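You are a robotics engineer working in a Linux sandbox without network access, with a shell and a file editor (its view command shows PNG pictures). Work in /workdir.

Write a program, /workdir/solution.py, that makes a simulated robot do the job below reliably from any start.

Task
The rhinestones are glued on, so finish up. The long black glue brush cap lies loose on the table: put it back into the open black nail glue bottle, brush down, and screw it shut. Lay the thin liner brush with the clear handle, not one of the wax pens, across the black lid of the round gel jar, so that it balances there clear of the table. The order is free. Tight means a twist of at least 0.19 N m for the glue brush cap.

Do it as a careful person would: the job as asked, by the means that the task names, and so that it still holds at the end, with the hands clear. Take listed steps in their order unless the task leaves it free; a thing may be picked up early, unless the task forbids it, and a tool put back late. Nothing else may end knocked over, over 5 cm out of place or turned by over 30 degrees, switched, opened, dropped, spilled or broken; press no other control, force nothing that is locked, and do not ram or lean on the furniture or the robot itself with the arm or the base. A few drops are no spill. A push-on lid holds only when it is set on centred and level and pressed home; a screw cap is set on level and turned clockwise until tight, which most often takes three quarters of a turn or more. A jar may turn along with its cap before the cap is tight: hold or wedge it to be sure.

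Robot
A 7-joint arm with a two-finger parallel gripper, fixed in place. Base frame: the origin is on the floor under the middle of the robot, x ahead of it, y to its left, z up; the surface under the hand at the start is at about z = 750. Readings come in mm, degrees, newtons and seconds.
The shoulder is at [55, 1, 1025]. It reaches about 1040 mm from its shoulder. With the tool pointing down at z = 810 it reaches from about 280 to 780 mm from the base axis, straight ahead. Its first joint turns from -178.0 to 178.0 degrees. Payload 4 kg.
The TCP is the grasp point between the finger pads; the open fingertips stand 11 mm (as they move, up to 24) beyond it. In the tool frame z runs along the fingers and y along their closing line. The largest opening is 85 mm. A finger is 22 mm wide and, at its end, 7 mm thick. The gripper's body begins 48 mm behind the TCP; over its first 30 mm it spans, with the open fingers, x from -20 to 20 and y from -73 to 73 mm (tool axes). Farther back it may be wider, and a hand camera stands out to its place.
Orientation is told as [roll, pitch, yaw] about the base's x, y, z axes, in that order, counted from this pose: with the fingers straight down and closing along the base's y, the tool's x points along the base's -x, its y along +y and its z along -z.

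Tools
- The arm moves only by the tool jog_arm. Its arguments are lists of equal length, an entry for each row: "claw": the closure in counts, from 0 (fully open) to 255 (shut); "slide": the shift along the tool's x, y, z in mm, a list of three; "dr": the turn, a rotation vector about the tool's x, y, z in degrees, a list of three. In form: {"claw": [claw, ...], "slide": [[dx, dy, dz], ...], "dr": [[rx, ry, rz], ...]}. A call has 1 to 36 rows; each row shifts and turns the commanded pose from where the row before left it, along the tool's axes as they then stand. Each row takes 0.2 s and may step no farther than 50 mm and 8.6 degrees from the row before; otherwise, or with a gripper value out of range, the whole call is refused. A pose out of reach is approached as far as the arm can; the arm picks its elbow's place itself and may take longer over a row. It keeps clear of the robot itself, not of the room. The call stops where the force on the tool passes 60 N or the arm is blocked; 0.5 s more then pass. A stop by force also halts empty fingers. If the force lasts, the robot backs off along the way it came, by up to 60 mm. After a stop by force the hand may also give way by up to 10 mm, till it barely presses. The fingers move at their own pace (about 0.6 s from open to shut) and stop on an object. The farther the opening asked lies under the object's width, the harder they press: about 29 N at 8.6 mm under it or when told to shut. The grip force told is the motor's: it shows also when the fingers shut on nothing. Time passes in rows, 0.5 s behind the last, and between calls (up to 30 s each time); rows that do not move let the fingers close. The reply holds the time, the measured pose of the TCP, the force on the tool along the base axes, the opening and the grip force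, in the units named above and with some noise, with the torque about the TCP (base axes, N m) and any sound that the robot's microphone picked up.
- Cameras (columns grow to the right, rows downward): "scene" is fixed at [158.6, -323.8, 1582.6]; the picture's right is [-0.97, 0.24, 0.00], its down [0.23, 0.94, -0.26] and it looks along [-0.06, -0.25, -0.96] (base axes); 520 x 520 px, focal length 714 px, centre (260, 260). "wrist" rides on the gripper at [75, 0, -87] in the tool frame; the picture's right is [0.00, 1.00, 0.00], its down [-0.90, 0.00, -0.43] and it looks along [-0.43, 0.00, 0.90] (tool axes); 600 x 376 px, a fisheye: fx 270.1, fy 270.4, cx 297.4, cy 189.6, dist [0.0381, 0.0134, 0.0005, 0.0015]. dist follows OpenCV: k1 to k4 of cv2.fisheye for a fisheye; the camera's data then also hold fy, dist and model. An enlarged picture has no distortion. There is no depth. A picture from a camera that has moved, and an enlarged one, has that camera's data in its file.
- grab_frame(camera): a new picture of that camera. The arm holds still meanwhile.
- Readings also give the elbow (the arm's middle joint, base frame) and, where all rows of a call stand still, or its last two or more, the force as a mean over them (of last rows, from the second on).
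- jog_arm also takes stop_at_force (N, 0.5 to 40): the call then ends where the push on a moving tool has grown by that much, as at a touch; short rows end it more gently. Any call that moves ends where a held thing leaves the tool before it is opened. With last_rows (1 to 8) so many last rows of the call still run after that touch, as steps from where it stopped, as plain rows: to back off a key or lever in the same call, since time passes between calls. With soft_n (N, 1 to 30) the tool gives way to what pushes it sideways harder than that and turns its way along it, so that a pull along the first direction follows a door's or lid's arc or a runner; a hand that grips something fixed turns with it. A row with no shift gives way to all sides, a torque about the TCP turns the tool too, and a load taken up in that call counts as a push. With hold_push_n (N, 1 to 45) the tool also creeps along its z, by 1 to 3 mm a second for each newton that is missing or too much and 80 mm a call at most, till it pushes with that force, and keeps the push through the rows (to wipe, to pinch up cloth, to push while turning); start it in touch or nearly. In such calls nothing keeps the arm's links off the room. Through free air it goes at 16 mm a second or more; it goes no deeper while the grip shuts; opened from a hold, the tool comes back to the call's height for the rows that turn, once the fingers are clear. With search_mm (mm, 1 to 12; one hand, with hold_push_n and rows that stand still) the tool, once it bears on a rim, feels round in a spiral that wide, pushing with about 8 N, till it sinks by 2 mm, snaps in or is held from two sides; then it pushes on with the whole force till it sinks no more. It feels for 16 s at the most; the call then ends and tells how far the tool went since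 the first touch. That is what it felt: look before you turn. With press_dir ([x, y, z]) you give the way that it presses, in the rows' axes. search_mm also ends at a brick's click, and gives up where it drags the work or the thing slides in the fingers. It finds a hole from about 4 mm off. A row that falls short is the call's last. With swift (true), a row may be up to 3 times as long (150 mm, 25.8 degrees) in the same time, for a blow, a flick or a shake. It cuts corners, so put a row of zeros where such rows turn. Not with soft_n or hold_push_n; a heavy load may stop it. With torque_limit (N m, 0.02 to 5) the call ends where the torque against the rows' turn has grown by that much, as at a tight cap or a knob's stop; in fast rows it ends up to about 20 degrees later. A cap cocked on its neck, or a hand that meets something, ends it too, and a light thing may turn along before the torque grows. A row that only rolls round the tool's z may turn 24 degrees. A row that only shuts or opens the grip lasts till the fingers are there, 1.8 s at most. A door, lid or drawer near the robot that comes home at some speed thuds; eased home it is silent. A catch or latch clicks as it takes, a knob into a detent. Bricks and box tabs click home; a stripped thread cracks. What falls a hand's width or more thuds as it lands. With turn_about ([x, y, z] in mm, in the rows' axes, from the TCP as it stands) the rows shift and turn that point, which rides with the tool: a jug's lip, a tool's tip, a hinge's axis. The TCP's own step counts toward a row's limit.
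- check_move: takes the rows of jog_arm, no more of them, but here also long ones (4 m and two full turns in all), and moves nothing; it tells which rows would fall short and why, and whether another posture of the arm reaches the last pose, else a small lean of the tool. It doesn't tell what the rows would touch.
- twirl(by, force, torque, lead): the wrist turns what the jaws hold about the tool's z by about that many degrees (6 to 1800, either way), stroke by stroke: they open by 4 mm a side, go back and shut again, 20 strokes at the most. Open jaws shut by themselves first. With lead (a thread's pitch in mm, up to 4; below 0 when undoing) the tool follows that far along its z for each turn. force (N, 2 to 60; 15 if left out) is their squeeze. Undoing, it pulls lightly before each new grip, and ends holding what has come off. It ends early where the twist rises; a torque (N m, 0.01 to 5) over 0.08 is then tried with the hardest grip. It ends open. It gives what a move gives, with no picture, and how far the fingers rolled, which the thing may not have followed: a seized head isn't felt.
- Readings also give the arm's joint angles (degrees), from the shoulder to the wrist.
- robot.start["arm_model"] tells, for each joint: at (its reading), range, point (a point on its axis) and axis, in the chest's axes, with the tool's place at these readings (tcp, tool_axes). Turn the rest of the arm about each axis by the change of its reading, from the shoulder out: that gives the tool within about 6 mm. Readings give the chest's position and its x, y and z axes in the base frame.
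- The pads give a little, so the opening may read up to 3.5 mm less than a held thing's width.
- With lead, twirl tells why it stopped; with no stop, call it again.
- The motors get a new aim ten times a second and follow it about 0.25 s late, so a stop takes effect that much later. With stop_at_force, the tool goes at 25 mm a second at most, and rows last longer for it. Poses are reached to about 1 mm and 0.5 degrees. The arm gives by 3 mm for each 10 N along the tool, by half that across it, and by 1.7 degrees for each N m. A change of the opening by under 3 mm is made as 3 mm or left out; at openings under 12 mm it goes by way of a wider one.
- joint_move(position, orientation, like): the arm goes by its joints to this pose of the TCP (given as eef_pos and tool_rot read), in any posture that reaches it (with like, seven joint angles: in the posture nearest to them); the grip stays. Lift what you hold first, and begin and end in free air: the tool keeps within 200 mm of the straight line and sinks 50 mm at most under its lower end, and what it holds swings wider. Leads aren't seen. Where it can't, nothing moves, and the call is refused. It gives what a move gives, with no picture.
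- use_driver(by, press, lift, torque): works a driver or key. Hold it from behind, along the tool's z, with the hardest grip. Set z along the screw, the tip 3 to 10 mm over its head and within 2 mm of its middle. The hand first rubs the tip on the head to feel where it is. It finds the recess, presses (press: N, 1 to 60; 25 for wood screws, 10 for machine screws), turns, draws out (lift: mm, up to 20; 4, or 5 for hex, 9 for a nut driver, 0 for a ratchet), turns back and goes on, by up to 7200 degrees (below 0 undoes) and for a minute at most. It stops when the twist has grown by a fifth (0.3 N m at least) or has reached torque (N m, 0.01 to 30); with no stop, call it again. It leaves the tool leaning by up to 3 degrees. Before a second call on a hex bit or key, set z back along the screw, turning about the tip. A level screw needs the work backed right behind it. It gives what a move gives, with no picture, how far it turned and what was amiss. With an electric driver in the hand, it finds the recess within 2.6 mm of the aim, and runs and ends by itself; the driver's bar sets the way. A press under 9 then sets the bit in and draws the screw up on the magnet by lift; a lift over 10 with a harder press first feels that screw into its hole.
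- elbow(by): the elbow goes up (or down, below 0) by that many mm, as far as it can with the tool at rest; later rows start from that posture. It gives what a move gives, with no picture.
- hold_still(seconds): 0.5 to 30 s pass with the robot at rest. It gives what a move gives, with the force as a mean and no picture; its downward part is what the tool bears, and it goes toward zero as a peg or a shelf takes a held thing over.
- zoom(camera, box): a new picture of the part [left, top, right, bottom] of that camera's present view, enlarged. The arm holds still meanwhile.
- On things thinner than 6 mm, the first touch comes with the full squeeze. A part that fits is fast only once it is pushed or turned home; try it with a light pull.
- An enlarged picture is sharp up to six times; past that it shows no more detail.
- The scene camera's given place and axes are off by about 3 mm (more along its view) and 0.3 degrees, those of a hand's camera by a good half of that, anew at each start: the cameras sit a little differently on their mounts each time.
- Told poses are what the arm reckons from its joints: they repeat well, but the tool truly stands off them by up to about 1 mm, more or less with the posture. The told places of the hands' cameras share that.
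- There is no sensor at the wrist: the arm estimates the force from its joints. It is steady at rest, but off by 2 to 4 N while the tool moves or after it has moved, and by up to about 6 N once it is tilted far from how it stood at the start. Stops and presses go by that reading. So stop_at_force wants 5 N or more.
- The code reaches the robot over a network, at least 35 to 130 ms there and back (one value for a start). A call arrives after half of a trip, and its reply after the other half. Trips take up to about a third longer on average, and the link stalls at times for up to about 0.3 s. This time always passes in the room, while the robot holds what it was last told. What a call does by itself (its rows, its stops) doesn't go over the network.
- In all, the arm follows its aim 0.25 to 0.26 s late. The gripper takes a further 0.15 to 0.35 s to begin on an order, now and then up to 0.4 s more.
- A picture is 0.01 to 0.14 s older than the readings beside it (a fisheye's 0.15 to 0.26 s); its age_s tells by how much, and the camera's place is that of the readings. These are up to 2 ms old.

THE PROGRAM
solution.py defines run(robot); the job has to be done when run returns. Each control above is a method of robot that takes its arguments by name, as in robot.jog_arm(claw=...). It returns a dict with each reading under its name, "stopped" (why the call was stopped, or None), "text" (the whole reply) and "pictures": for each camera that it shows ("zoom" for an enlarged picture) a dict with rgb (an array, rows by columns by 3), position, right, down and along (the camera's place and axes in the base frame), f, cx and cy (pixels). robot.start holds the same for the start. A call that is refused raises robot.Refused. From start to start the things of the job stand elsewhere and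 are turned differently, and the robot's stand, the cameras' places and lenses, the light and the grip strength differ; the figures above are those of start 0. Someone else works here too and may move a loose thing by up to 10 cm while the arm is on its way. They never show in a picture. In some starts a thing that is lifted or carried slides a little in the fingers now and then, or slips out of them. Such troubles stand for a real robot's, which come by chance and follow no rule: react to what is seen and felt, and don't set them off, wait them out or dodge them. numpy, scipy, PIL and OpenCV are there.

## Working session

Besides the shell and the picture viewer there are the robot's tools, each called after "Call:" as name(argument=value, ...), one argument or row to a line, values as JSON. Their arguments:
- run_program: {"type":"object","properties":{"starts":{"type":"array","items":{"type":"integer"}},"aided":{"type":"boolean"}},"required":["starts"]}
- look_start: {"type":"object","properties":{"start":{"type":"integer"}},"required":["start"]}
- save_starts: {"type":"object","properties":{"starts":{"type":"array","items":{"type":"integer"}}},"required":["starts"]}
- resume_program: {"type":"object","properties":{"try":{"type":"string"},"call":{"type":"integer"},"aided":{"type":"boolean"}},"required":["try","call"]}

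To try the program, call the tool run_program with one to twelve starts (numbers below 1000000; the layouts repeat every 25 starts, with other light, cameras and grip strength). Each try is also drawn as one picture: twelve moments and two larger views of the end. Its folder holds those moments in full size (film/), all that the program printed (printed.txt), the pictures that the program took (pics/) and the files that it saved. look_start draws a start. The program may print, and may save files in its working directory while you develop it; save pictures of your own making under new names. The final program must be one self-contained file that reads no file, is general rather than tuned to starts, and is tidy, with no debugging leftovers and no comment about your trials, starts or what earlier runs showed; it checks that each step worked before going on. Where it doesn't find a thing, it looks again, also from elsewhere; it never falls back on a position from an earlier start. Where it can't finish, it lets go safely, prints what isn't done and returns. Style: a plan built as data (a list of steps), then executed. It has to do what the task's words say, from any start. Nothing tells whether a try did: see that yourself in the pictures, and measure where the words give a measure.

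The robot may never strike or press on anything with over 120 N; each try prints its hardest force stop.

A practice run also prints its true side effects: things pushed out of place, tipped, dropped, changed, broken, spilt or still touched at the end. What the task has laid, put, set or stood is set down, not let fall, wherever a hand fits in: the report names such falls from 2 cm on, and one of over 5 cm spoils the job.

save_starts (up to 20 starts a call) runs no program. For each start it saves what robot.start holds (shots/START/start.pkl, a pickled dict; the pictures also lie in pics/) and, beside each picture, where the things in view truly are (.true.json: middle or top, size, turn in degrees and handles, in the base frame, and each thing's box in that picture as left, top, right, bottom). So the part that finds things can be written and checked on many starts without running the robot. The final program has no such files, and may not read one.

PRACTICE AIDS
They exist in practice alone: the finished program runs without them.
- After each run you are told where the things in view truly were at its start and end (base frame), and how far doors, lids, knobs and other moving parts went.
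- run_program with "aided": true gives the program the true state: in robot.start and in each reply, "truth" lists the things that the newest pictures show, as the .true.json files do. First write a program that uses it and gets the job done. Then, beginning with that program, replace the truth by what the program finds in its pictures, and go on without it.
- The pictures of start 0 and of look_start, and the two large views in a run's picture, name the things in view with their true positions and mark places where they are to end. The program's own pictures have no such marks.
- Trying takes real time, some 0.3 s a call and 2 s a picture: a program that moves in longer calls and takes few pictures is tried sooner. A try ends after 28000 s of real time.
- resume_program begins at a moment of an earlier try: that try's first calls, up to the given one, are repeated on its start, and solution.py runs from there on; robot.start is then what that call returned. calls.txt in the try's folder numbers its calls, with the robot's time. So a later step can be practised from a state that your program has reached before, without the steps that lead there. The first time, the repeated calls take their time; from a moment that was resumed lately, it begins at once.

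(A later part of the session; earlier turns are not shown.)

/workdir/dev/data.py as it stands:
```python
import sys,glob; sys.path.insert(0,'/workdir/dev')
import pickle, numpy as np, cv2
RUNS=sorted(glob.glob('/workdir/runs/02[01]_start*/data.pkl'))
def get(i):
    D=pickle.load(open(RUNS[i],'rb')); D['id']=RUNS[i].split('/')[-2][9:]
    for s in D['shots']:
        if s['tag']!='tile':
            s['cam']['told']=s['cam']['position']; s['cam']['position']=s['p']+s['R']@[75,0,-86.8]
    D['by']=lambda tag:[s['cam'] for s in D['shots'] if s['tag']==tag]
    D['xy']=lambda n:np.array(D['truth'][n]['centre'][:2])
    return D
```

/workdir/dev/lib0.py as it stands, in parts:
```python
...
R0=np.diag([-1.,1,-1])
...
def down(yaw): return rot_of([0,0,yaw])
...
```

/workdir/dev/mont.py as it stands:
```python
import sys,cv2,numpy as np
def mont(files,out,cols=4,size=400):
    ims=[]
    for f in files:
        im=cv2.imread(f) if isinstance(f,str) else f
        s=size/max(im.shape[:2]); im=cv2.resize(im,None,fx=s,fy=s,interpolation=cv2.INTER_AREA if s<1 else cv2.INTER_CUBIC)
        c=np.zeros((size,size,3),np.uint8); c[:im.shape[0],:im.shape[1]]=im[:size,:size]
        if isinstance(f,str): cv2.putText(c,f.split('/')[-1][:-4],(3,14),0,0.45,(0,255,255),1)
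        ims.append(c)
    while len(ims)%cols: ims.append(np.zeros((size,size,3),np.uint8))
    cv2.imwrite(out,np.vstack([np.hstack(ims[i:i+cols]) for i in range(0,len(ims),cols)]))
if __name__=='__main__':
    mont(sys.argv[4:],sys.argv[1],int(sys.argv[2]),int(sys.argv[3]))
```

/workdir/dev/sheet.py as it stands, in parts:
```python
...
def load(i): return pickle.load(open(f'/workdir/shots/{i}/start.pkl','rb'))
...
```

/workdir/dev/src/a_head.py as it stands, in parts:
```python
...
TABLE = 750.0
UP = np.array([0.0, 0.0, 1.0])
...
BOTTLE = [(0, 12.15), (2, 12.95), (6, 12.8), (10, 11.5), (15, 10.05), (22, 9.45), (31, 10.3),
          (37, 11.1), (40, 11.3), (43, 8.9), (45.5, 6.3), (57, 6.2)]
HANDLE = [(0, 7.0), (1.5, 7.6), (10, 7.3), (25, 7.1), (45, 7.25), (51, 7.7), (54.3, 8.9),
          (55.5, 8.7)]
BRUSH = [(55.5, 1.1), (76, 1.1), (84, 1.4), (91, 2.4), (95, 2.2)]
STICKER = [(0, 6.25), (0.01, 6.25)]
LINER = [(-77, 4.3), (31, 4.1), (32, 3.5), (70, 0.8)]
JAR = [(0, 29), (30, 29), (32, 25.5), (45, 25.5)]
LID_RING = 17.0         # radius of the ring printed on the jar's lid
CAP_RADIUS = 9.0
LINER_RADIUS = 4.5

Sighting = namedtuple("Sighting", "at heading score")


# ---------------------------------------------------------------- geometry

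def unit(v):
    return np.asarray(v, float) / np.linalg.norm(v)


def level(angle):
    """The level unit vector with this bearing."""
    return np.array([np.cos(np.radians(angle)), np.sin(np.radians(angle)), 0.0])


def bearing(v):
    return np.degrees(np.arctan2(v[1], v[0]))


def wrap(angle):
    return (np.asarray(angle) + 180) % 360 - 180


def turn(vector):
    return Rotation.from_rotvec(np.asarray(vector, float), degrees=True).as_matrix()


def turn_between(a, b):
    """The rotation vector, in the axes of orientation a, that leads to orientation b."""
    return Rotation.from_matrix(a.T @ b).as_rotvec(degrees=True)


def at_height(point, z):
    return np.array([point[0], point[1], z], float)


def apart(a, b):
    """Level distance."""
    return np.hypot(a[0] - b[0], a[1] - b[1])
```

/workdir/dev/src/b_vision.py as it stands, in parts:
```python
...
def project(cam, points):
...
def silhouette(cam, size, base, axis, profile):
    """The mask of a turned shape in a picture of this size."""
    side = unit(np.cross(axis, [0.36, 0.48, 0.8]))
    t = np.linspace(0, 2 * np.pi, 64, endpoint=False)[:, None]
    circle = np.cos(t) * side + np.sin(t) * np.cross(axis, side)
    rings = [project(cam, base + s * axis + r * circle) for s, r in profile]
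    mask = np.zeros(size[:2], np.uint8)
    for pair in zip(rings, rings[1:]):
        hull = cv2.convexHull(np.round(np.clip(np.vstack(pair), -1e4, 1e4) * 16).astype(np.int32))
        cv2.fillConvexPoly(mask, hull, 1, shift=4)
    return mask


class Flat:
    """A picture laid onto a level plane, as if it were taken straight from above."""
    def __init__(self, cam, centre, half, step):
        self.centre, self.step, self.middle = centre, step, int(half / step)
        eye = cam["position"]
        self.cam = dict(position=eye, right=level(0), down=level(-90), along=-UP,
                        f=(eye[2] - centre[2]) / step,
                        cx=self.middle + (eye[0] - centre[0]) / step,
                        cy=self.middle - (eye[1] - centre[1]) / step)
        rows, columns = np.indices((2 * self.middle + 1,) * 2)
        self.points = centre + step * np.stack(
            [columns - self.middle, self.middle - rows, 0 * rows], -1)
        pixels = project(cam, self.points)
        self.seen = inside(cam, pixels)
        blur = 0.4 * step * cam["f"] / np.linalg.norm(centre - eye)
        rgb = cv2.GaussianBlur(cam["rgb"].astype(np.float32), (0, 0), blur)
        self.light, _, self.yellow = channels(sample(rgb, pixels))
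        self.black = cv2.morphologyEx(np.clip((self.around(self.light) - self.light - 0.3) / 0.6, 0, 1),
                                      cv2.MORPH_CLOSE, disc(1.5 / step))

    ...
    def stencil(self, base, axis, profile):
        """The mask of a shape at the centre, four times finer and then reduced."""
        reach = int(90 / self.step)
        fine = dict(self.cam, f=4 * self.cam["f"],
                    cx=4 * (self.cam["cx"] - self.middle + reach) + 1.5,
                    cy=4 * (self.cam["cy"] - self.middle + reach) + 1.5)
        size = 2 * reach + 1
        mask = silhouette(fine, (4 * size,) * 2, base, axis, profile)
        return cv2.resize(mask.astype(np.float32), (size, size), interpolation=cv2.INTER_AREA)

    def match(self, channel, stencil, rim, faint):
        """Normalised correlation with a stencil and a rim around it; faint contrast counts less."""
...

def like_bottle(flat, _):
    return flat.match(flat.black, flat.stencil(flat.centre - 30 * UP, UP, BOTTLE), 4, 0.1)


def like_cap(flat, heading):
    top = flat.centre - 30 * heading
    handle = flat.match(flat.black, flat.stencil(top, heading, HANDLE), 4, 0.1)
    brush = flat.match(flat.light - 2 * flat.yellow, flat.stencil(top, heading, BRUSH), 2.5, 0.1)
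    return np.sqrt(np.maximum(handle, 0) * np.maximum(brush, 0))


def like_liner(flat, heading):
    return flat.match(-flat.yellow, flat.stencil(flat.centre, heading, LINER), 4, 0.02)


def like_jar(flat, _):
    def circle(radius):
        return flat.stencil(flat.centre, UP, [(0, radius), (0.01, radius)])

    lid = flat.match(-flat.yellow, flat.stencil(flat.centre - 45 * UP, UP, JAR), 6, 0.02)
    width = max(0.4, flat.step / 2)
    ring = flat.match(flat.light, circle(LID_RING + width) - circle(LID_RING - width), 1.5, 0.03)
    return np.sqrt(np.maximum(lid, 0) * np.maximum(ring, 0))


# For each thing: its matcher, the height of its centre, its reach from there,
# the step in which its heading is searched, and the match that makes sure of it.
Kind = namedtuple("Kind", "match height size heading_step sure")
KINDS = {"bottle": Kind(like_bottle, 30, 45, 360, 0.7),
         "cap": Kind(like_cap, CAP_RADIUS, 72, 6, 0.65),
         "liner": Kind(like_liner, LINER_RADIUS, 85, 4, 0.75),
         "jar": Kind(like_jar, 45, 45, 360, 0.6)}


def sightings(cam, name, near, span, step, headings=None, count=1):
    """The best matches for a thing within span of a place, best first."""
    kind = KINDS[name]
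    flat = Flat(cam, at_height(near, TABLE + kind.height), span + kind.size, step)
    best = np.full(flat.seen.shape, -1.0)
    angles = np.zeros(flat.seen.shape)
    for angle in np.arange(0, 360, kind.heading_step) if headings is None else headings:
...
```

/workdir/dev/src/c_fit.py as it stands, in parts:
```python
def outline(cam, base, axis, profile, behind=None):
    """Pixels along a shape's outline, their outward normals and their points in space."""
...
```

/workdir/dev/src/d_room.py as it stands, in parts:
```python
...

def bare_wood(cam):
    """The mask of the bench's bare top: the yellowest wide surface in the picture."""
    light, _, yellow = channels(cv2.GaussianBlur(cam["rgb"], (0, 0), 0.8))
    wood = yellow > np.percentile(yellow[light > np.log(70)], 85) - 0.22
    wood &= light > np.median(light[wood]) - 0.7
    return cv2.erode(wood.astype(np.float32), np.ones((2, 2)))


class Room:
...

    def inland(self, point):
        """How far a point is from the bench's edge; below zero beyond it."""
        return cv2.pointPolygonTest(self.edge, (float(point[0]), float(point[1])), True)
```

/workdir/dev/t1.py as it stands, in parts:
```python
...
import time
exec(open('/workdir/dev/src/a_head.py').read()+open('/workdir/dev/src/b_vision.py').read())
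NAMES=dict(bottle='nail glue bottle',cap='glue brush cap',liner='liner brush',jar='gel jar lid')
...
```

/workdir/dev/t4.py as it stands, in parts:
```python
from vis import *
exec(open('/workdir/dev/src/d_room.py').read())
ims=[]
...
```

View /workdir/dev/m.png

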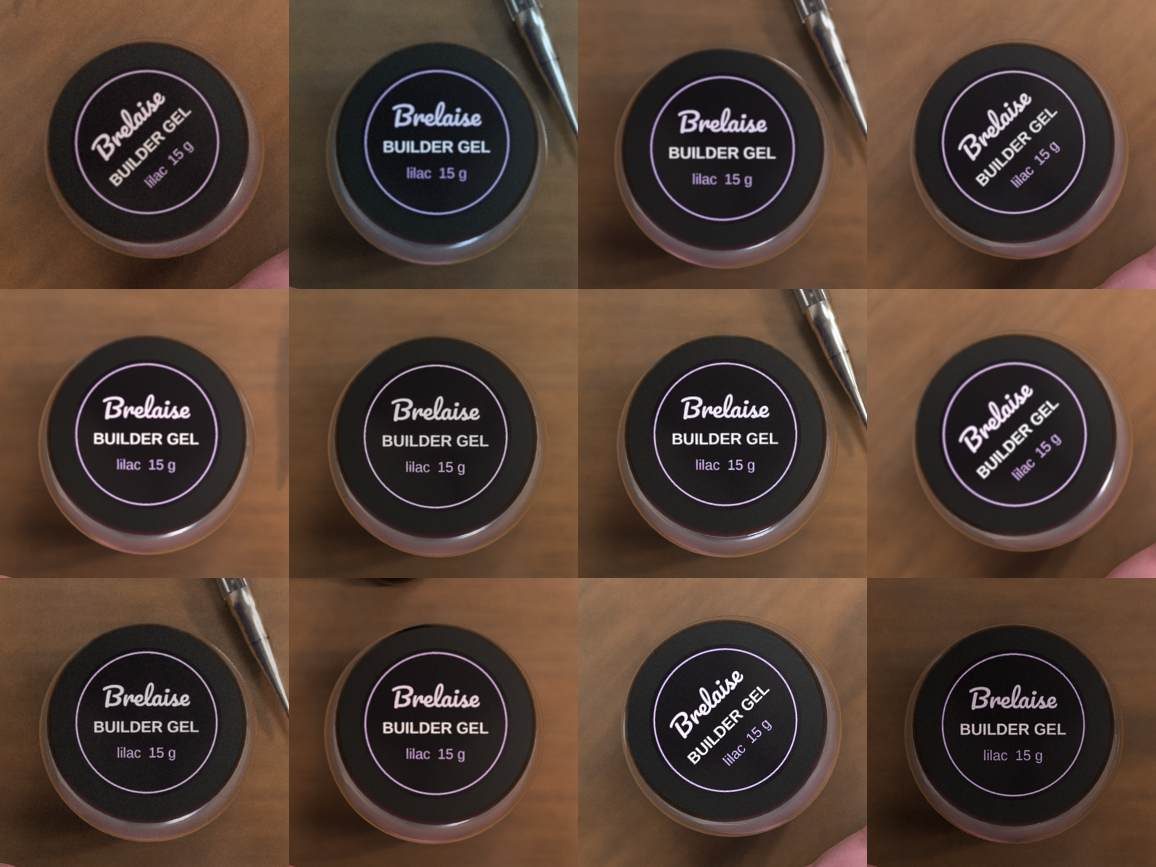

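```bash
cd /workdir/dev; python3 - <<'EOF'
import re
a=open('src/a_head.py').read()
a=a.replace('''JAR = [(0, 29), (30, 29), (32, 25.5), (45, 25.5)]
LID_RING = 17.0         # radius of the ring printed on the jar's lid
CAP_RADIUS = 9.0
LINER_RADIUS = 4.5
''','''WAX_PEN = [(-61, 1), (-48, 5.2), (54, 5.6), (72, 1)]
JAR = [(0, 29), (30, 29), (32, 25.5), (45, 25.5)]
CAP_LENGTH = 95.0
CAP_RADIUS = 9.0
LINER_RADIUS = 4.5
LID_RING = 17.9         # radius of the ring printed on the jar's lid
LID = TABLE + 45        # heights: the jar's lid,
MOUTH = TABLE + 57      # the bottle's mouth,
LOOSE = TABLE + 108     # the cap's top when it is set on,
HOME = TABLE + 101      # and when it is screwed home
CAPPED = BOTTLE[:-1] + [(HOME - TABLE - s, r) for s, r in HANDLE[::-1]]
''')
a=a.replace('''Sighting = namedtuple("Sighting", "at heading score")
''','''Sighting = namedtuple("Sighting", "at heading score")


class Setback(Exception):
    """A step did not work out."""
''')
a=a.replace('''def apart(a, b):''','''def tool_frame(along, side):
    """The tool's axes with the fingers along one direction and the camera toward another."""
    z = unit(along)
    y = unit(np.cross(z, side))
    return np.column_stack([np.cross(y, z), y, z])


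def upright(angle):
    """Fingers straight down, with the camera toward this bearing."""
    return tool_frame(-UP, level(angle))


def circle(axis, count):
    """Unit vectors all around an axis."""
    side = unit(np.cross(axis, [0.36, 0.48, 0.8]))
    t = np.linspace(0, 2 * np.pi, count, endpoint=False)[:, None]
    return np.cos(t) * side + np.sin(t) * np.cross(axis, side)


def apart(a, b):''')
open('src/a_head.py','w').write(a)
b=open('src/b_vision.py').read()
b=b.replace('''    side = unit(np.cross(axis, [0.36, 0.48, 0.8]))
    t = np.linspace(0, 2 * np.pi, 64, endpoint=False)[:, None]
    circle = np.cos(t) * side + np.sin(t) * np.cross(axis, side)
    rings = [project(cam, base + s * axis + r * circle) for s, r in profile]
''','''    around = circle(axis, 64)
    rings = [project(cam, base + s * axis + r * around) for s, r in profile]
''')
b=b.replace("self.light, _, self.yellow = channels","self.light, self.red, self.yellow = channels")
b=b.replace("reach = int(90 / self.step)","reach = min(self.middle, int(90 / self.step))")
i=b.index('def like_bottle')
b=b[:i]+'''def like_bottle(flat, _):
    return flat.match(flat.black, flat.stencil(at_height(flat.centre, TABLE), UP, BOTTLE), 4, 0.1)


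def like_capped(flat, _):
    return flat.match(flat.black, flat.stencil(at_height(flat.centre, TABLE), UP, CAPPED), 4, 0.1)


def like_cap(flat, heading):
    top = flat.centre - 30 * heading
    handle = flat.match(flat.black, flat.stencil(top, heading, HANDLE), 4, 0.1)
    brush = flat.match(flat.light - 2 * flat.yellow, flat.stencil(top, heading, BRUSH), 2.5, 0.1)
    return np.sqrt(np.maximum(handle, 0) * np.maximum(brush, 0))


def like_sticker(flat, _):
    return flat.match(-flat.red, flat.stencil(flat.centre, UP, STICKER), 1.5, 0.05)


def like_liner(flat, heading):
    return flat.match(-flat.yellow, flat.stencil(flat.centre, heading, LINER), 4, 0.02)


def like_wax_pen(flat, heading):
    return flat.match(-flat.yellow, flat.stencil(flat.centre, heading, WAX_PEN), 4, 0.02)


def like_jar(flat, _):
    def patch(radius):
        return flat.stencil(flat.centre, UP, [(0, radius), (0.01, radius)])

    lid = flat.match(-flat.yellow, flat.stencil(at_height(flat.centre, TABLE), UP, JAR), 6, 0.02)
    width = max(0.4, flat.step / 2)
    ring = flat.match(flat.light, patch(LID_RING + width) - patch(LID_RING - width), 1.5, 0.03)
    return np.sqrt(np.maximum(lid, 0) * np.maximum(ring, 0))


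# For each thing: its matcher, the height of its centre, its reach from there,
# the step in which its heading is searched, and the match that makes sure of it.
Kind = namedtuple("Kind", "match height size heading_step sure")
KINDS = {"bottle": Kind(like_bottle, TABLE + 30, 45, 360, 0.78),
         "capped bottle": Kind(like_capped, TABLE + 55, 70, 360, 0.7),
         "cap": Kind(like_cap, TABLE + CAP_RADIUS, 72, 6, 0.58),
         "sticker": Kind(like_sticker, HOME, 10, 360, 0.6),
         "liner": Kind(like_liner, TABLE + LINER_RADIUS, 85, 4, 0.78),
         "wax pen": Kind(like_wax_pen, TABLE + LINER_RADIUS, 85, 4, 0.78),
         "jar": Kind(like_jar, LID, 45, 360, 0.42)}


def sightings(cam, name, near, span, step, headings=None, count=1):
    """The best matches for a thing within span of a point and level with it, best first."""
    kind = KINDS[name]
    flat = Flat(cam, near, span + kind.size, step)
    best = np.full(flat.seen.shape, -1.0)
    angles = np.zeros(flat.seen.shape)
    for angle in np.arange(0, 360, kind.heading_step) if headings is None else headings:
        score = kind.match(flat, level(angle))
        angles[score > best] = angle
        best = np.maximum(best, score)
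    best[~flat.seen | (np.abs(flat.points - flat.centre).max(-1) > span)] = -1
    found = []
    for _ in range(count):
        peak = np.unravel_index(best.argmax(), best.shape)
        found.append(Sighting(flat.points[peak], level(angles[peak]), best[peak]))
        best[np.linalg.norm(flat.points - flat.points[peak], axis=-1) < 0.6 * kind.size] = -1
    return found


def sharpen(cam, name, near, span):
    """The best match within span of a point, to a fraction of a millimetre."""
    kind = KINDS[name]
    rough = sightings(cam, name, near, span, 1.0)[0]
    swing = kind.heading_step % 360
    headings = bearing(rough.heading) + np.arange(-swing, swing + 1)
    return sightings(cam, name, rough.at, 4, min(0.4, kind.size / 100), headings)[0]


def recognise(cam, name, near, span):
    """The thing as a close picture shows it, or None if it is not surely there."""
    seen = sharpen(cam, name, near, span)
    if name == "liner":
        headings = bearing(seen.heading) + np.array([0, 180])
        if sightings(cam, "wax pen", seen.at, 20, 0.6, headings)[0].score > seen.score - 0.04:
            return None
    return seen if seen.score >= KINDS[name].sure else None


'''
open('src/b_vision.py','w').write(b)
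d=open('src/d_room.py').read()
d=d.replace('''    def inland(self, point):''','''    def remove(self, base, axis, profile, margin=7):
        """Forget what stands within a thing's footprint."""
        along = np.clip((self.points - base) @ axis, profile[0][0], profile[-1][0])
        off = self.points - base - along[:, None] * axis
        radius = np.interp(along, *zip(*profile)) if axis[2] == 0 else profile[1][1]
        self.points = self.points[np.hypot(off[:, 0], off[:, 1]) > radius + margin]

    def add(self, base, axis, profile):
        """Put in the surface of a thing whose place is known."""
        along = np.arange(profile[0][0], profile[-1][0] + 1, 2.5)
        rings = [base + s * axis + np.interp(s, *zip(*profile)) * circle(axis, 24) for s in along]
        self.points = np.vstack([self.points, *rings])

    def clearance(self, p, R, opening):
        """The distance from the hand in this pose to the nearest thing on the bench."""
        local = (self.points - p) @ R
        x, y, z = local[(np.abs(local - [25, 0, -168]) < [100, 95, 220]).all(1)].T[..., None]
        left, right, side, back, front = hand_boxes(opening).T
        gaps = np.maximum([np.maximum(left - x, x - right), np.abs(y) - side,
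                           np.maximum(back - z, z - front)], 0)
        return np.linalg.norm(gaps, axis=0).min(initial=25)

    def inland(self, point):''')
d=d.replace('''def bare_wood(cam):''','''def hand_boxes(opening):
    """Fingers, links, body, camera and wrist in the tool's axes: x range, half width, z range."""
    pad = opening / 2
    return np.array([(-11, 11, pad + 14, -15, 24), (-14, 14, pad + 24, -22, -15),
                     (-14, 14, pad + 34, -34, -22), (-14, 14, 58, -50, -34), (-14, 14, 67, -78, -50),
                     (-20, 20, 30, -85, -38), (-38, 38, 43, -135, -85), (-55, 0, 20, -124, -83),
                     (0, 98, 16, -118, -83), (-47, 78, 47, -175, -135), (-47, 47, 47, -360, -175)])


def bare_wood(cam):''')
open('src/d_room.py','w').write(d)
EOF
cat > src/e_arm.py <<'EOF'
# ---------------------------------------------------------------- the arm

class Joints:
    """The arm's geometry, and its postures with the elbow up."""

    def __init__(self, start):
        model, chest = start["arm_model"], np.array(start["chest axes"])
        self.at, self.limits = np.array(model["at"]), np.array(model["range"])
        self.pivots = np.array(model["point"]) @ chest + start["chest position"]
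        self.axes = np.array([unit(axis) for axis in np.array(model["axis"]) @ chest])
        self.tcp = np.array(model["tcp"]) @ chest + start["chest position"]
        self.tool = (np.array(model["tool_axes"]) @ chest).T
        tcp, self.straight, pivots, axes = self.chain(np.zeros(7))
        self.shoulder = at_height(pivots[0], pivots[1][2])
        self.upper, self.fore, self.hand = np.diff([*pivots[1::2, 2], tcp[2]])
        self.signs = np.sign(axes.sum(1))

    def chain(self, q):
        """The tool's pose, and each joint's pivot and axis, at these angles."""
        R, shift, pivots, axes = np.eye(3), np.zeros(3), [], []
        for pivot, axis, Q in zip(self.pivots, self.axes, turn(self.axes * (q - self.at)[:, None])):
            pivots.append(R @ pivot + shift)
            axes.append(R @ axis)
            shift, R = shift + R @ (pivot - Q @ pivot), R @ Q
        return R @ self.tcp + shift, R @ self.tool, np.array(pivots), np.array(axes)

    def posture(self, p, R):
        """The joint angles for a pose, or None if it is out of reach."""
        wrist = p - self.hand * R[:, 2] - self.shoulder
        span = np.linalg.norm(wrist)
        if not self.upper - self.fore + 1 < span < self.upper + self.fore - 9:
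            return None
        elbow = np.arccos((span ** 2 - self.upper ** 2 - self.fore ** 2) / (2 * self.upper * self.fore))
        lift = np.arccos(wrist[2] / span) - np.arcsin(self.fore * np.sin(elbow) / span)
        forearm = turn(bearing(wrist) * UP) @ turn([0, np.degrees(lift + elbow), 0])
        N = forearm.T @ R @ self.straight.T
        first, bend, last = np.degrees([np.arctan2(N[1, 2], N[0, 2]), np.arccos(np.clip(N[2, 2], -1, 1)),
                                        np.arctan2(N[2, 1], -N[2, 0])])
        options = [wrap(self.signs * [bearing(wrist), np.degrees(lift), 0, np.degrees(elbow), *angles])
                   for angles in ((first, bend, last), (first + 180, -bend, last + 180))]
        q = min(options, key=lambda q: abs(q[4]) + 0.3 * abs(q[6]))
        return q if self.leeway(q) > 4 and abs(q[6]) < 152 else None

    def leeway(self, q):
        """How far the nearest joint is from its limit."""
        return np.minimum(q - self.limits[:, 0], self.limits[:, 1] - q).min()

    def outward(self, point):
        return bearing(point - self.shoulder)

    def lean(self, point, angle):
        """The rotation that tips hanging fingers away from the robot, which extends the reach."""
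        return turn(angle * np.cross(level(self.outward(point)), UP))


class Arm:
    """The robot's controls in terms of poses (p, R) in the base frame."""

    STILL = (np.zeros(3), np.zeros(3))
    DOWNWARD = np.diag([-1.0, 1.0, -1.0])
    GIVE = 0.68         # mm that the aim has to lie deeper for each newton of push

    def __init__(self, robot):
        self.robot, self.joints = robot, Joints(robot.start)
        self.note(robot.start)
        self.opening = self.gap
        self.load = []      # the ends of the thing in the hand, in the tool's axes
        self.lens = robot.start["pictures"]["wrist"]
        self.eye = (self.lens["position"] - self.p) @ self.R
        self.view = {key: self.lens[key] @ self.R for key in ("right", "down", "along")}

    def note(self, reply):
        self.p, self.q = np.array(reply["eef_pos"], float), np.array(reply["joint angles"], float)
        self.R = Rotation.from_euler("xyz", reply["tool_rot"], degrees=True).as_matrix() @ self.DOWNWARD
        self.gap, self.push = reply["finger_gap"], reply["contact_force"][2]

    def jog(self, rows, **limits):
        """Run rows of (shift, turn) in the tool's axes; tells whether they were cut short."""
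        claw = int(np.clip(round(255 - 3 * self.opening), 0, 255))
        for first in range(0, len(rows), 36):
            shifts, turns = np.array(rows[first:first + 36]).transpose(1, 0, 2).tolist()
            reply = self.robot.jog_arm(claw=[claw] * len(shifts), slide=shifts, dr=turns, **limits)
            self.note(reply)
            if self.load and self.gap < LINER_RADIUS:
                self.load = []
                raise Setback("it slipped out of the fingers")
            if reply["stopped"]:
                return True
        return False

    def follow(self, poses, **limits):
        before = [(self.p, self.R)] + poses
        rows = [((p - p0) @ R0, turn_between(R0, R)) for (p0, R0), (p, R) in zip(before, poses)]
        return self.jog(rows + [self.STILL], **limits)

    def line(self, p, R=None, step=25, **limits):
        """Move straight; tells whether something stopped the move."""
        spin = turn_between(self.R, self.R if R is None else R)
        count = int(max(np.linalg.norm(p - self.p) / step, np.linalg.norm(spin) / 6)) + 1
        return self.follow([(self.p + (p - self.p) * t, self.R @ turn(spin * t))
                            for t in np.arange(1, count + 1) / count], **limits)

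    def near(self, p, R, mm):
        return np.linalg.norm(p - self.p) < mm and np.linalg.norm(turn_between(self.R, R)) < mm

    def go(self, p, R, exact=False, **limits):
        """Move straight through free air."""
        for _ in range(3):
            if self.line(p, R, **limits):
                raise Setback("the hand met something")
            if self.near(p, R, 0.3 if exact else 2):
                return
        if not self.near(p, R, 2):
            raise Setback("the arm did not get there")

    def lowest(self, p, R):
        """The height of the lowest point of the hand and its load."""
        corners = [(x, y, z) for left, right, side, back, front in hand_boxes(self.opening)
                   for x in (left, right) for y in (-side, side) for z in (back, front)]
        return p[2] + (np.array(corners + self.load) @ R[2]).min()

    def path(self, p, R):
        """Poses and angles along a move by the joints that sinks no lower than its ends."""
        goal = self.joints.posture(p, R)
        if goal is None:
            raise Setback("out of reach")
        floor = min(self.lowest(self.p, self.R), self.lowest(p, R))
        offsets = self.p - self.joints.chain(self.q)[0], p - self.joints.chain(goal)[0]
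        marks = [(self.p, self.R, self.q)]
        for t in np.linspace(0, 1, int(2 * np.abs(goal - self.q).sum()) + 3)[1:-1]:
            q = self.q + (goal - self.q) * t
            at, axes = self.joints.chain(q)[:2]
            at = at + offsets[0] * (1 - t) + offsets[1] * t
            at[2] += max(0, floor - self.lowest(at, axes))
            if (np.linalg.norm(at - marks[-1][0]) > 28
                    or np.linalg.norm(turn_between(marks[-1][1], axes)) > 6.5):
                marks.append((at, axes, q))
        return marks[1:] + [(p, R, goal)]

    def travel(self, p, R):
        """Move between two poses that are clear above the bench's things."""
        marks = self.path(p, R)
        if abs(self.q[2]) < 30 and self.q[1] > 0:
            if self.follow([mark[:2] for mark in marks]):
                raise Setback("the hand met something")
        if np.abs(self.q - marks[-1][2]).max() > 45:
            for at, axes, q in self.path(p, R)[::-6][::-1]:
                angles = Rotation.from_matrix(axes @ self.DOWNWARD).as_euler("xyz", degrees=True)
                self.note(self.robot.joint_move(position=at.tolist(), orientation=angles.tolist(),
                                                like=q.tolist()))
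            self.jog([self.STILL])
        if not self.near(p, R, 4):
            self.go(p, R)

    def above(self, p, R, z):
        """The pose at height z over another, leaning outward as little as the reach demands."""
        for angle in range(0, 45, 3):
            pose = at_height(p, z), self.joints.lean(p, angle) @ R
            if self.joints.posture(*pose) is not None:
                return pose
        return None

    def roll(self, angle, step, **limits):
        """Turn about the fingers' axis, clockwise as seen from the wrist."""
        count = int(np.ceil(abs(angle) / step))
        return self.jog([(np.zeros(3), UP * angle / count)] * count + [self.STILL], **limits)

    def grip(self, opening):
        if opening:
            self.load = []
        self.opening = opening
        self.jog([self.STILL])

    def touch(self, z, R, force=6):
        """Sink to a height at the most; tells whether the hand or its load touched down."""
        return self.line(at_height(self.p, z), R, step=2, stop_at_force=force)

    def press(self, axis, R, push):
        """Bring the push's reading to this value in steps, keeping the hand on a vertical axis."""
        for _ in range(14):
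            change = np.clip(push - self.push, -20, 8)
            if self.line(at_height(axis, self.p[2] - self.GIVE * change), R, step=4):
                raise Setback("the push grew too hard")
            if abs(push - self.push) < 1.5:
                return

    def picture(self, point=None, size=None):
        """A wrist picture: the whole view, or enlarged to what lies within size of a point."""
        position = self.p + self.R @ self.eye
        if point is None:
            return dict(self.robot.grab_frame(camera="wrist")["pictures"]["wrist"], position=position)
        cam = dict(self.lens, position=position, **{k: self.R @ v for k, v in self.view.items()})
        limits = np.array(cam["rgb"].shape[1::-1])
        half = int(min(cam["f"] * size / np.linalg.norm(point - position), limits[1] / 2))
        u, v = np.clip(project(cam, point), half, limits - half).astype(int).tolist()
        reply = self.robot.zoom(camera="wrist", box=[u - half, v - half, u + half, v + half])
        return dict(reply["pictures"]["zoom"], position=position)

    def look(self, point, angle, size, place):
        """A close picture with the camera toward a bearing and the point at a place in the tool's axes."""
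        for lean in range(0, 45, 3):
            R = self.joints.lean(point, lean) @ upright(angle)
            p = point - R @ place
            if self.joints.posture(p, R) is not None:
                self.travel(at_height(p, max(p[2], point[2] + place[2] - 5)), R)
                return self.picture(point, size)
        raise Setback("out of reach")


EOF
cat > vis.py <<'EOF'
from data import *
import time, json
from mont import mont
exec(''.join(open(f).read() for f in sorted(glob.glob('/workdir/dev/src/*.py'))))
def pic(f):
    c={k:np.array(v) if isinstance(v,list) else v for k,v in json.load(open(f+'.json')).items()}; c['rgb']=cv2.imread(f+'.png')[...,::-1].copy(); return c
def draw(cam,items,gain=1.6):
    im=cv2.convertScaleAbs(cam['rgb'][...,::-1].copy(),alpha=gain)
    for base,axis,prof in items:
        for u,v in outline(cam,base,axis,prof)[0].astype(int): im[v,u]=(0,255,0)
    return im
def shot(i):
    s=pickle.load(open(f'/workdir/shots/{i}/start.pkl','rb'))
    J=json.load(open(glob.glob(f'/workdir/shots/{i}/pics/*scene*true.json')[0])); J=J if isinstance(J,list) else J.get('things',J)
    return s,{t['name']:t for t in J}
class Fake:
    def __init__(s,start): s.start=start
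EOF
cat > t9.py <<'EOF'
from vis import *
for i in range(25):
    s,T=shot(i); a=Arm(Fake(s)); J=a.joints
    q=J.posture(a.p,a.R)
    jar=np.array(T['gel jar lid']['centre']); out=J.outward(jar)+8+20
    p=at_height(J.shoulder+550*level(out),1040); R=upright(out)
    t=time.time(); m=a.path(p,R); dt=time.time()-t
    P=np.array([x[0] for x in m])
    print(i,np.round(a.q),None if q is None else np.round(q),len(m),'z',P[:,2].min().round(),P[:,2].max().round(),'r',np.hypot(P[:,0]-60,P[:,1]).min().round(),np.hypot(P[:,0]-60,P[:,1]).max().round(),'fkerr',np.abs(J.chain(m[-1][2])[0]-p).max().round(1),np.abs(turn_between(J.chain(m[-1][2])[1],R)).max().round(1),round(dt,2))
print(J.upper,J.fore,J.hand,J.shoulder,J.limits)
EOF
python3 t9.py
```

```text
0 [-102.   24.    0.   86.   -0.   69.  -77.] [-102.   24.    0.   86.   -0.   69.  -78.] 19 z 991.0 1040.0 r 474.0 550.0 fkerr 1.1 0.0 0.05
1 [  12.   15.   37.   93.   -9.   75. -154.] None 25 z 1038.0 1042.0 r 408.0 550.0 fkerr 1.2 0.0 0.09
2 [-106.   24.    0.   82.    0.   74.  -74.] [-106.   24.    0.   82.   -0.   74.  -74.] 17 z 1017.0 1040.0 r 478.0 550.0 fkerr 1.2 0.0 0.05
3 [-75.  20.  22.  79.  -7.  82. -84.] [-90.  20.   0.  78.   0.  82. -90.] 18 z 1040.0 1065.0 r 460.0 550.0 fkerr 1.1 0.0 0.05
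4 [  -6.   28.   36.   79.  -17.   78. -137.] [ -28.   26.    0.   78.   -0.   76. -152.] 25 z 1017.0 1040.0 r 492.0 550.0 fkerr 1.3 0.0 0.07
5 [ -57.   17.    1.   89.   -0.   74. -122.] [ -58.   17.    0.   89.   -0.   74. -122.] 26 z 1031.0 1041.0 r 431.0 550.0 fkerr 1.2 0.0 0.07
6 [-30.  35. -53.  79.  27.  80. 157.] None 30 z 1012.0 1040.0 r 485.0 550.0 fkerr 1.2 0.0 0.08
7 [-127.   14.   -0.   88.    0.   78.  -53.] [-127.   14.    0.   88.   -0.   78.  -53.] 20 z 1040.0 1058.0 r 417.0 550.0 fkerr 1.2 0.0 0.05
8 [ -62.   17.    0.   86.    0.   77. -118.] [ -62.   17.    0.   86.   -0.   77. -118.] 19 z 1040.0 1050.0 r 436.0 550.0 fkerr 1.0 0.0 0.05
9 [121. -42.  83.  89.  42.  95. 145.] None 32 z 1040.0 1267.0 r 375.0 550.0 fkerr 1.2 0.0 0.16
10 [-114.   26.    0.   80.    0.   73.  -66.] [-114.   26.    0.   80.   -0.   73.  -66.] 19 z 1004.0 1040.0 r 492.0 550.0 fkerr 1.1 0.0 0.05
11 [-89.  22.   0.  87.  -0.  71. -90.] [-89.  22.   0.  87.  -0.  71. -91.] 19 z 1006.0 1040.0 r 461.0 550.0 fkerr 1.2 0.0 0.05
12 [-105.   11.    1.   89.   -0.   80.  -74.] [-105.   11.    0.   89.   -0.   80.  -75.] 18 z 1040.0 1074.0 r 397.0 550.0 fkerr 1.4 0.0 0.05
13 [-92.  21.   0.  88.  -0.  70. -88.] [-92.  21.   0.  88.   0.  70. -88.] 19 z 1004.0 1040.0 r 455.0 550.0 fkerr 1.2 0.0 0.05
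14 [-68.  20.  21.  78.  -7.  84. -92.] [-82.  19.   0.  77.   0.  83. -98.] 18 z 1040.0 1074.0 r 457.0 550.0 fkerr 1.1 0.0 0.05
15 [-83.  13.   0.  83.   0.  84. -97.] [-83.  13.   0.  83.  -0.  84. -97.] 25 z 1040.0 1091.0 r 415.0 550.0 fkerr 1.2 0.0 0.06
16 [ -57.   14.    0.   88.   -0.   78. -123.] [ -57.   14.    0.   88.   -0.   78. -123.] 19 z 1040.0 1061.0 r 418.0 550.0 fkerr 1.2 0.0 0.05
17 [ -68.   19.    1.   89.   -0.   73. -111.] [ -68.   19.    0.   89.    0.   73. -112.] 18 z 1022.0 1040.0 r 441.0 550.0 fkerr 1.2 0.0 0.05
18 [ -47.   22.    2.   84.   -1.   74. -132.] [ -48.   21.    0.   84.    0.   74. -132.] 26 z 1023.0 1040.0 r 462.0 550.0 fkerr 1.1 0.0 0.07
19 [-96.  23.   2.  86.  -1.  70. -82.] [-97.  23.   0.  87.  -0.  70. -83.] 17 z 997.0 1040.0 r 469.0 550.0 fkerr 1.2 0.0 0.05
20 [ -54.   17.   23.   80.   -7.   84. -103.] [ -70.   17.    0.   79.    0.   83. -110.] 19 z 1040.0 1080.0 r 443.0 550.0 fkerr 1.1 0.0 0.05
21 [ -54.   16.   12.   80.   -3.   84. -114.] [ -62.   16.    0.   80.   -0.   84. -118.] 18 z 1040.0 1086.0 r 436.0 550.0 fkerr 1.1 0.0 0.05
22 [-80.  19.   1.  80.  -0.  81. -99.] [-81.  19.   0.  80.   0.  81. -99.] 18 z 1040.0 1062.0 r 453.0 550.0 fkerr 1.3 0.0 0.05
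23 [ -61.   16.    0.   83.    0.   81. -119.] [ -61.   16.    0.   83.    0.   81. -119.] 26 z 1040.0 1070.0 r 433.0 550.0 fkerr 1.4 0.0 0.06
24 [ -54.   17.   22.   80.   -6.   84. -104.] [ -70.   17.    0.   79.   -0.   84. -110.] 18 z 1040.0 1084.0 r 442.0 550.0 fkerr 1.2 0.0 0.05
420.81455010797276 314.31699648886365 309.5007428258109 [  59.9    0.  1024.9] [[-175.  175.]
 [-126.  126.]
 [-175.  175.]
 [   2.  145.]
 [-175.  175.]
 [-117.  117.]
 [-175.  175.]]
```

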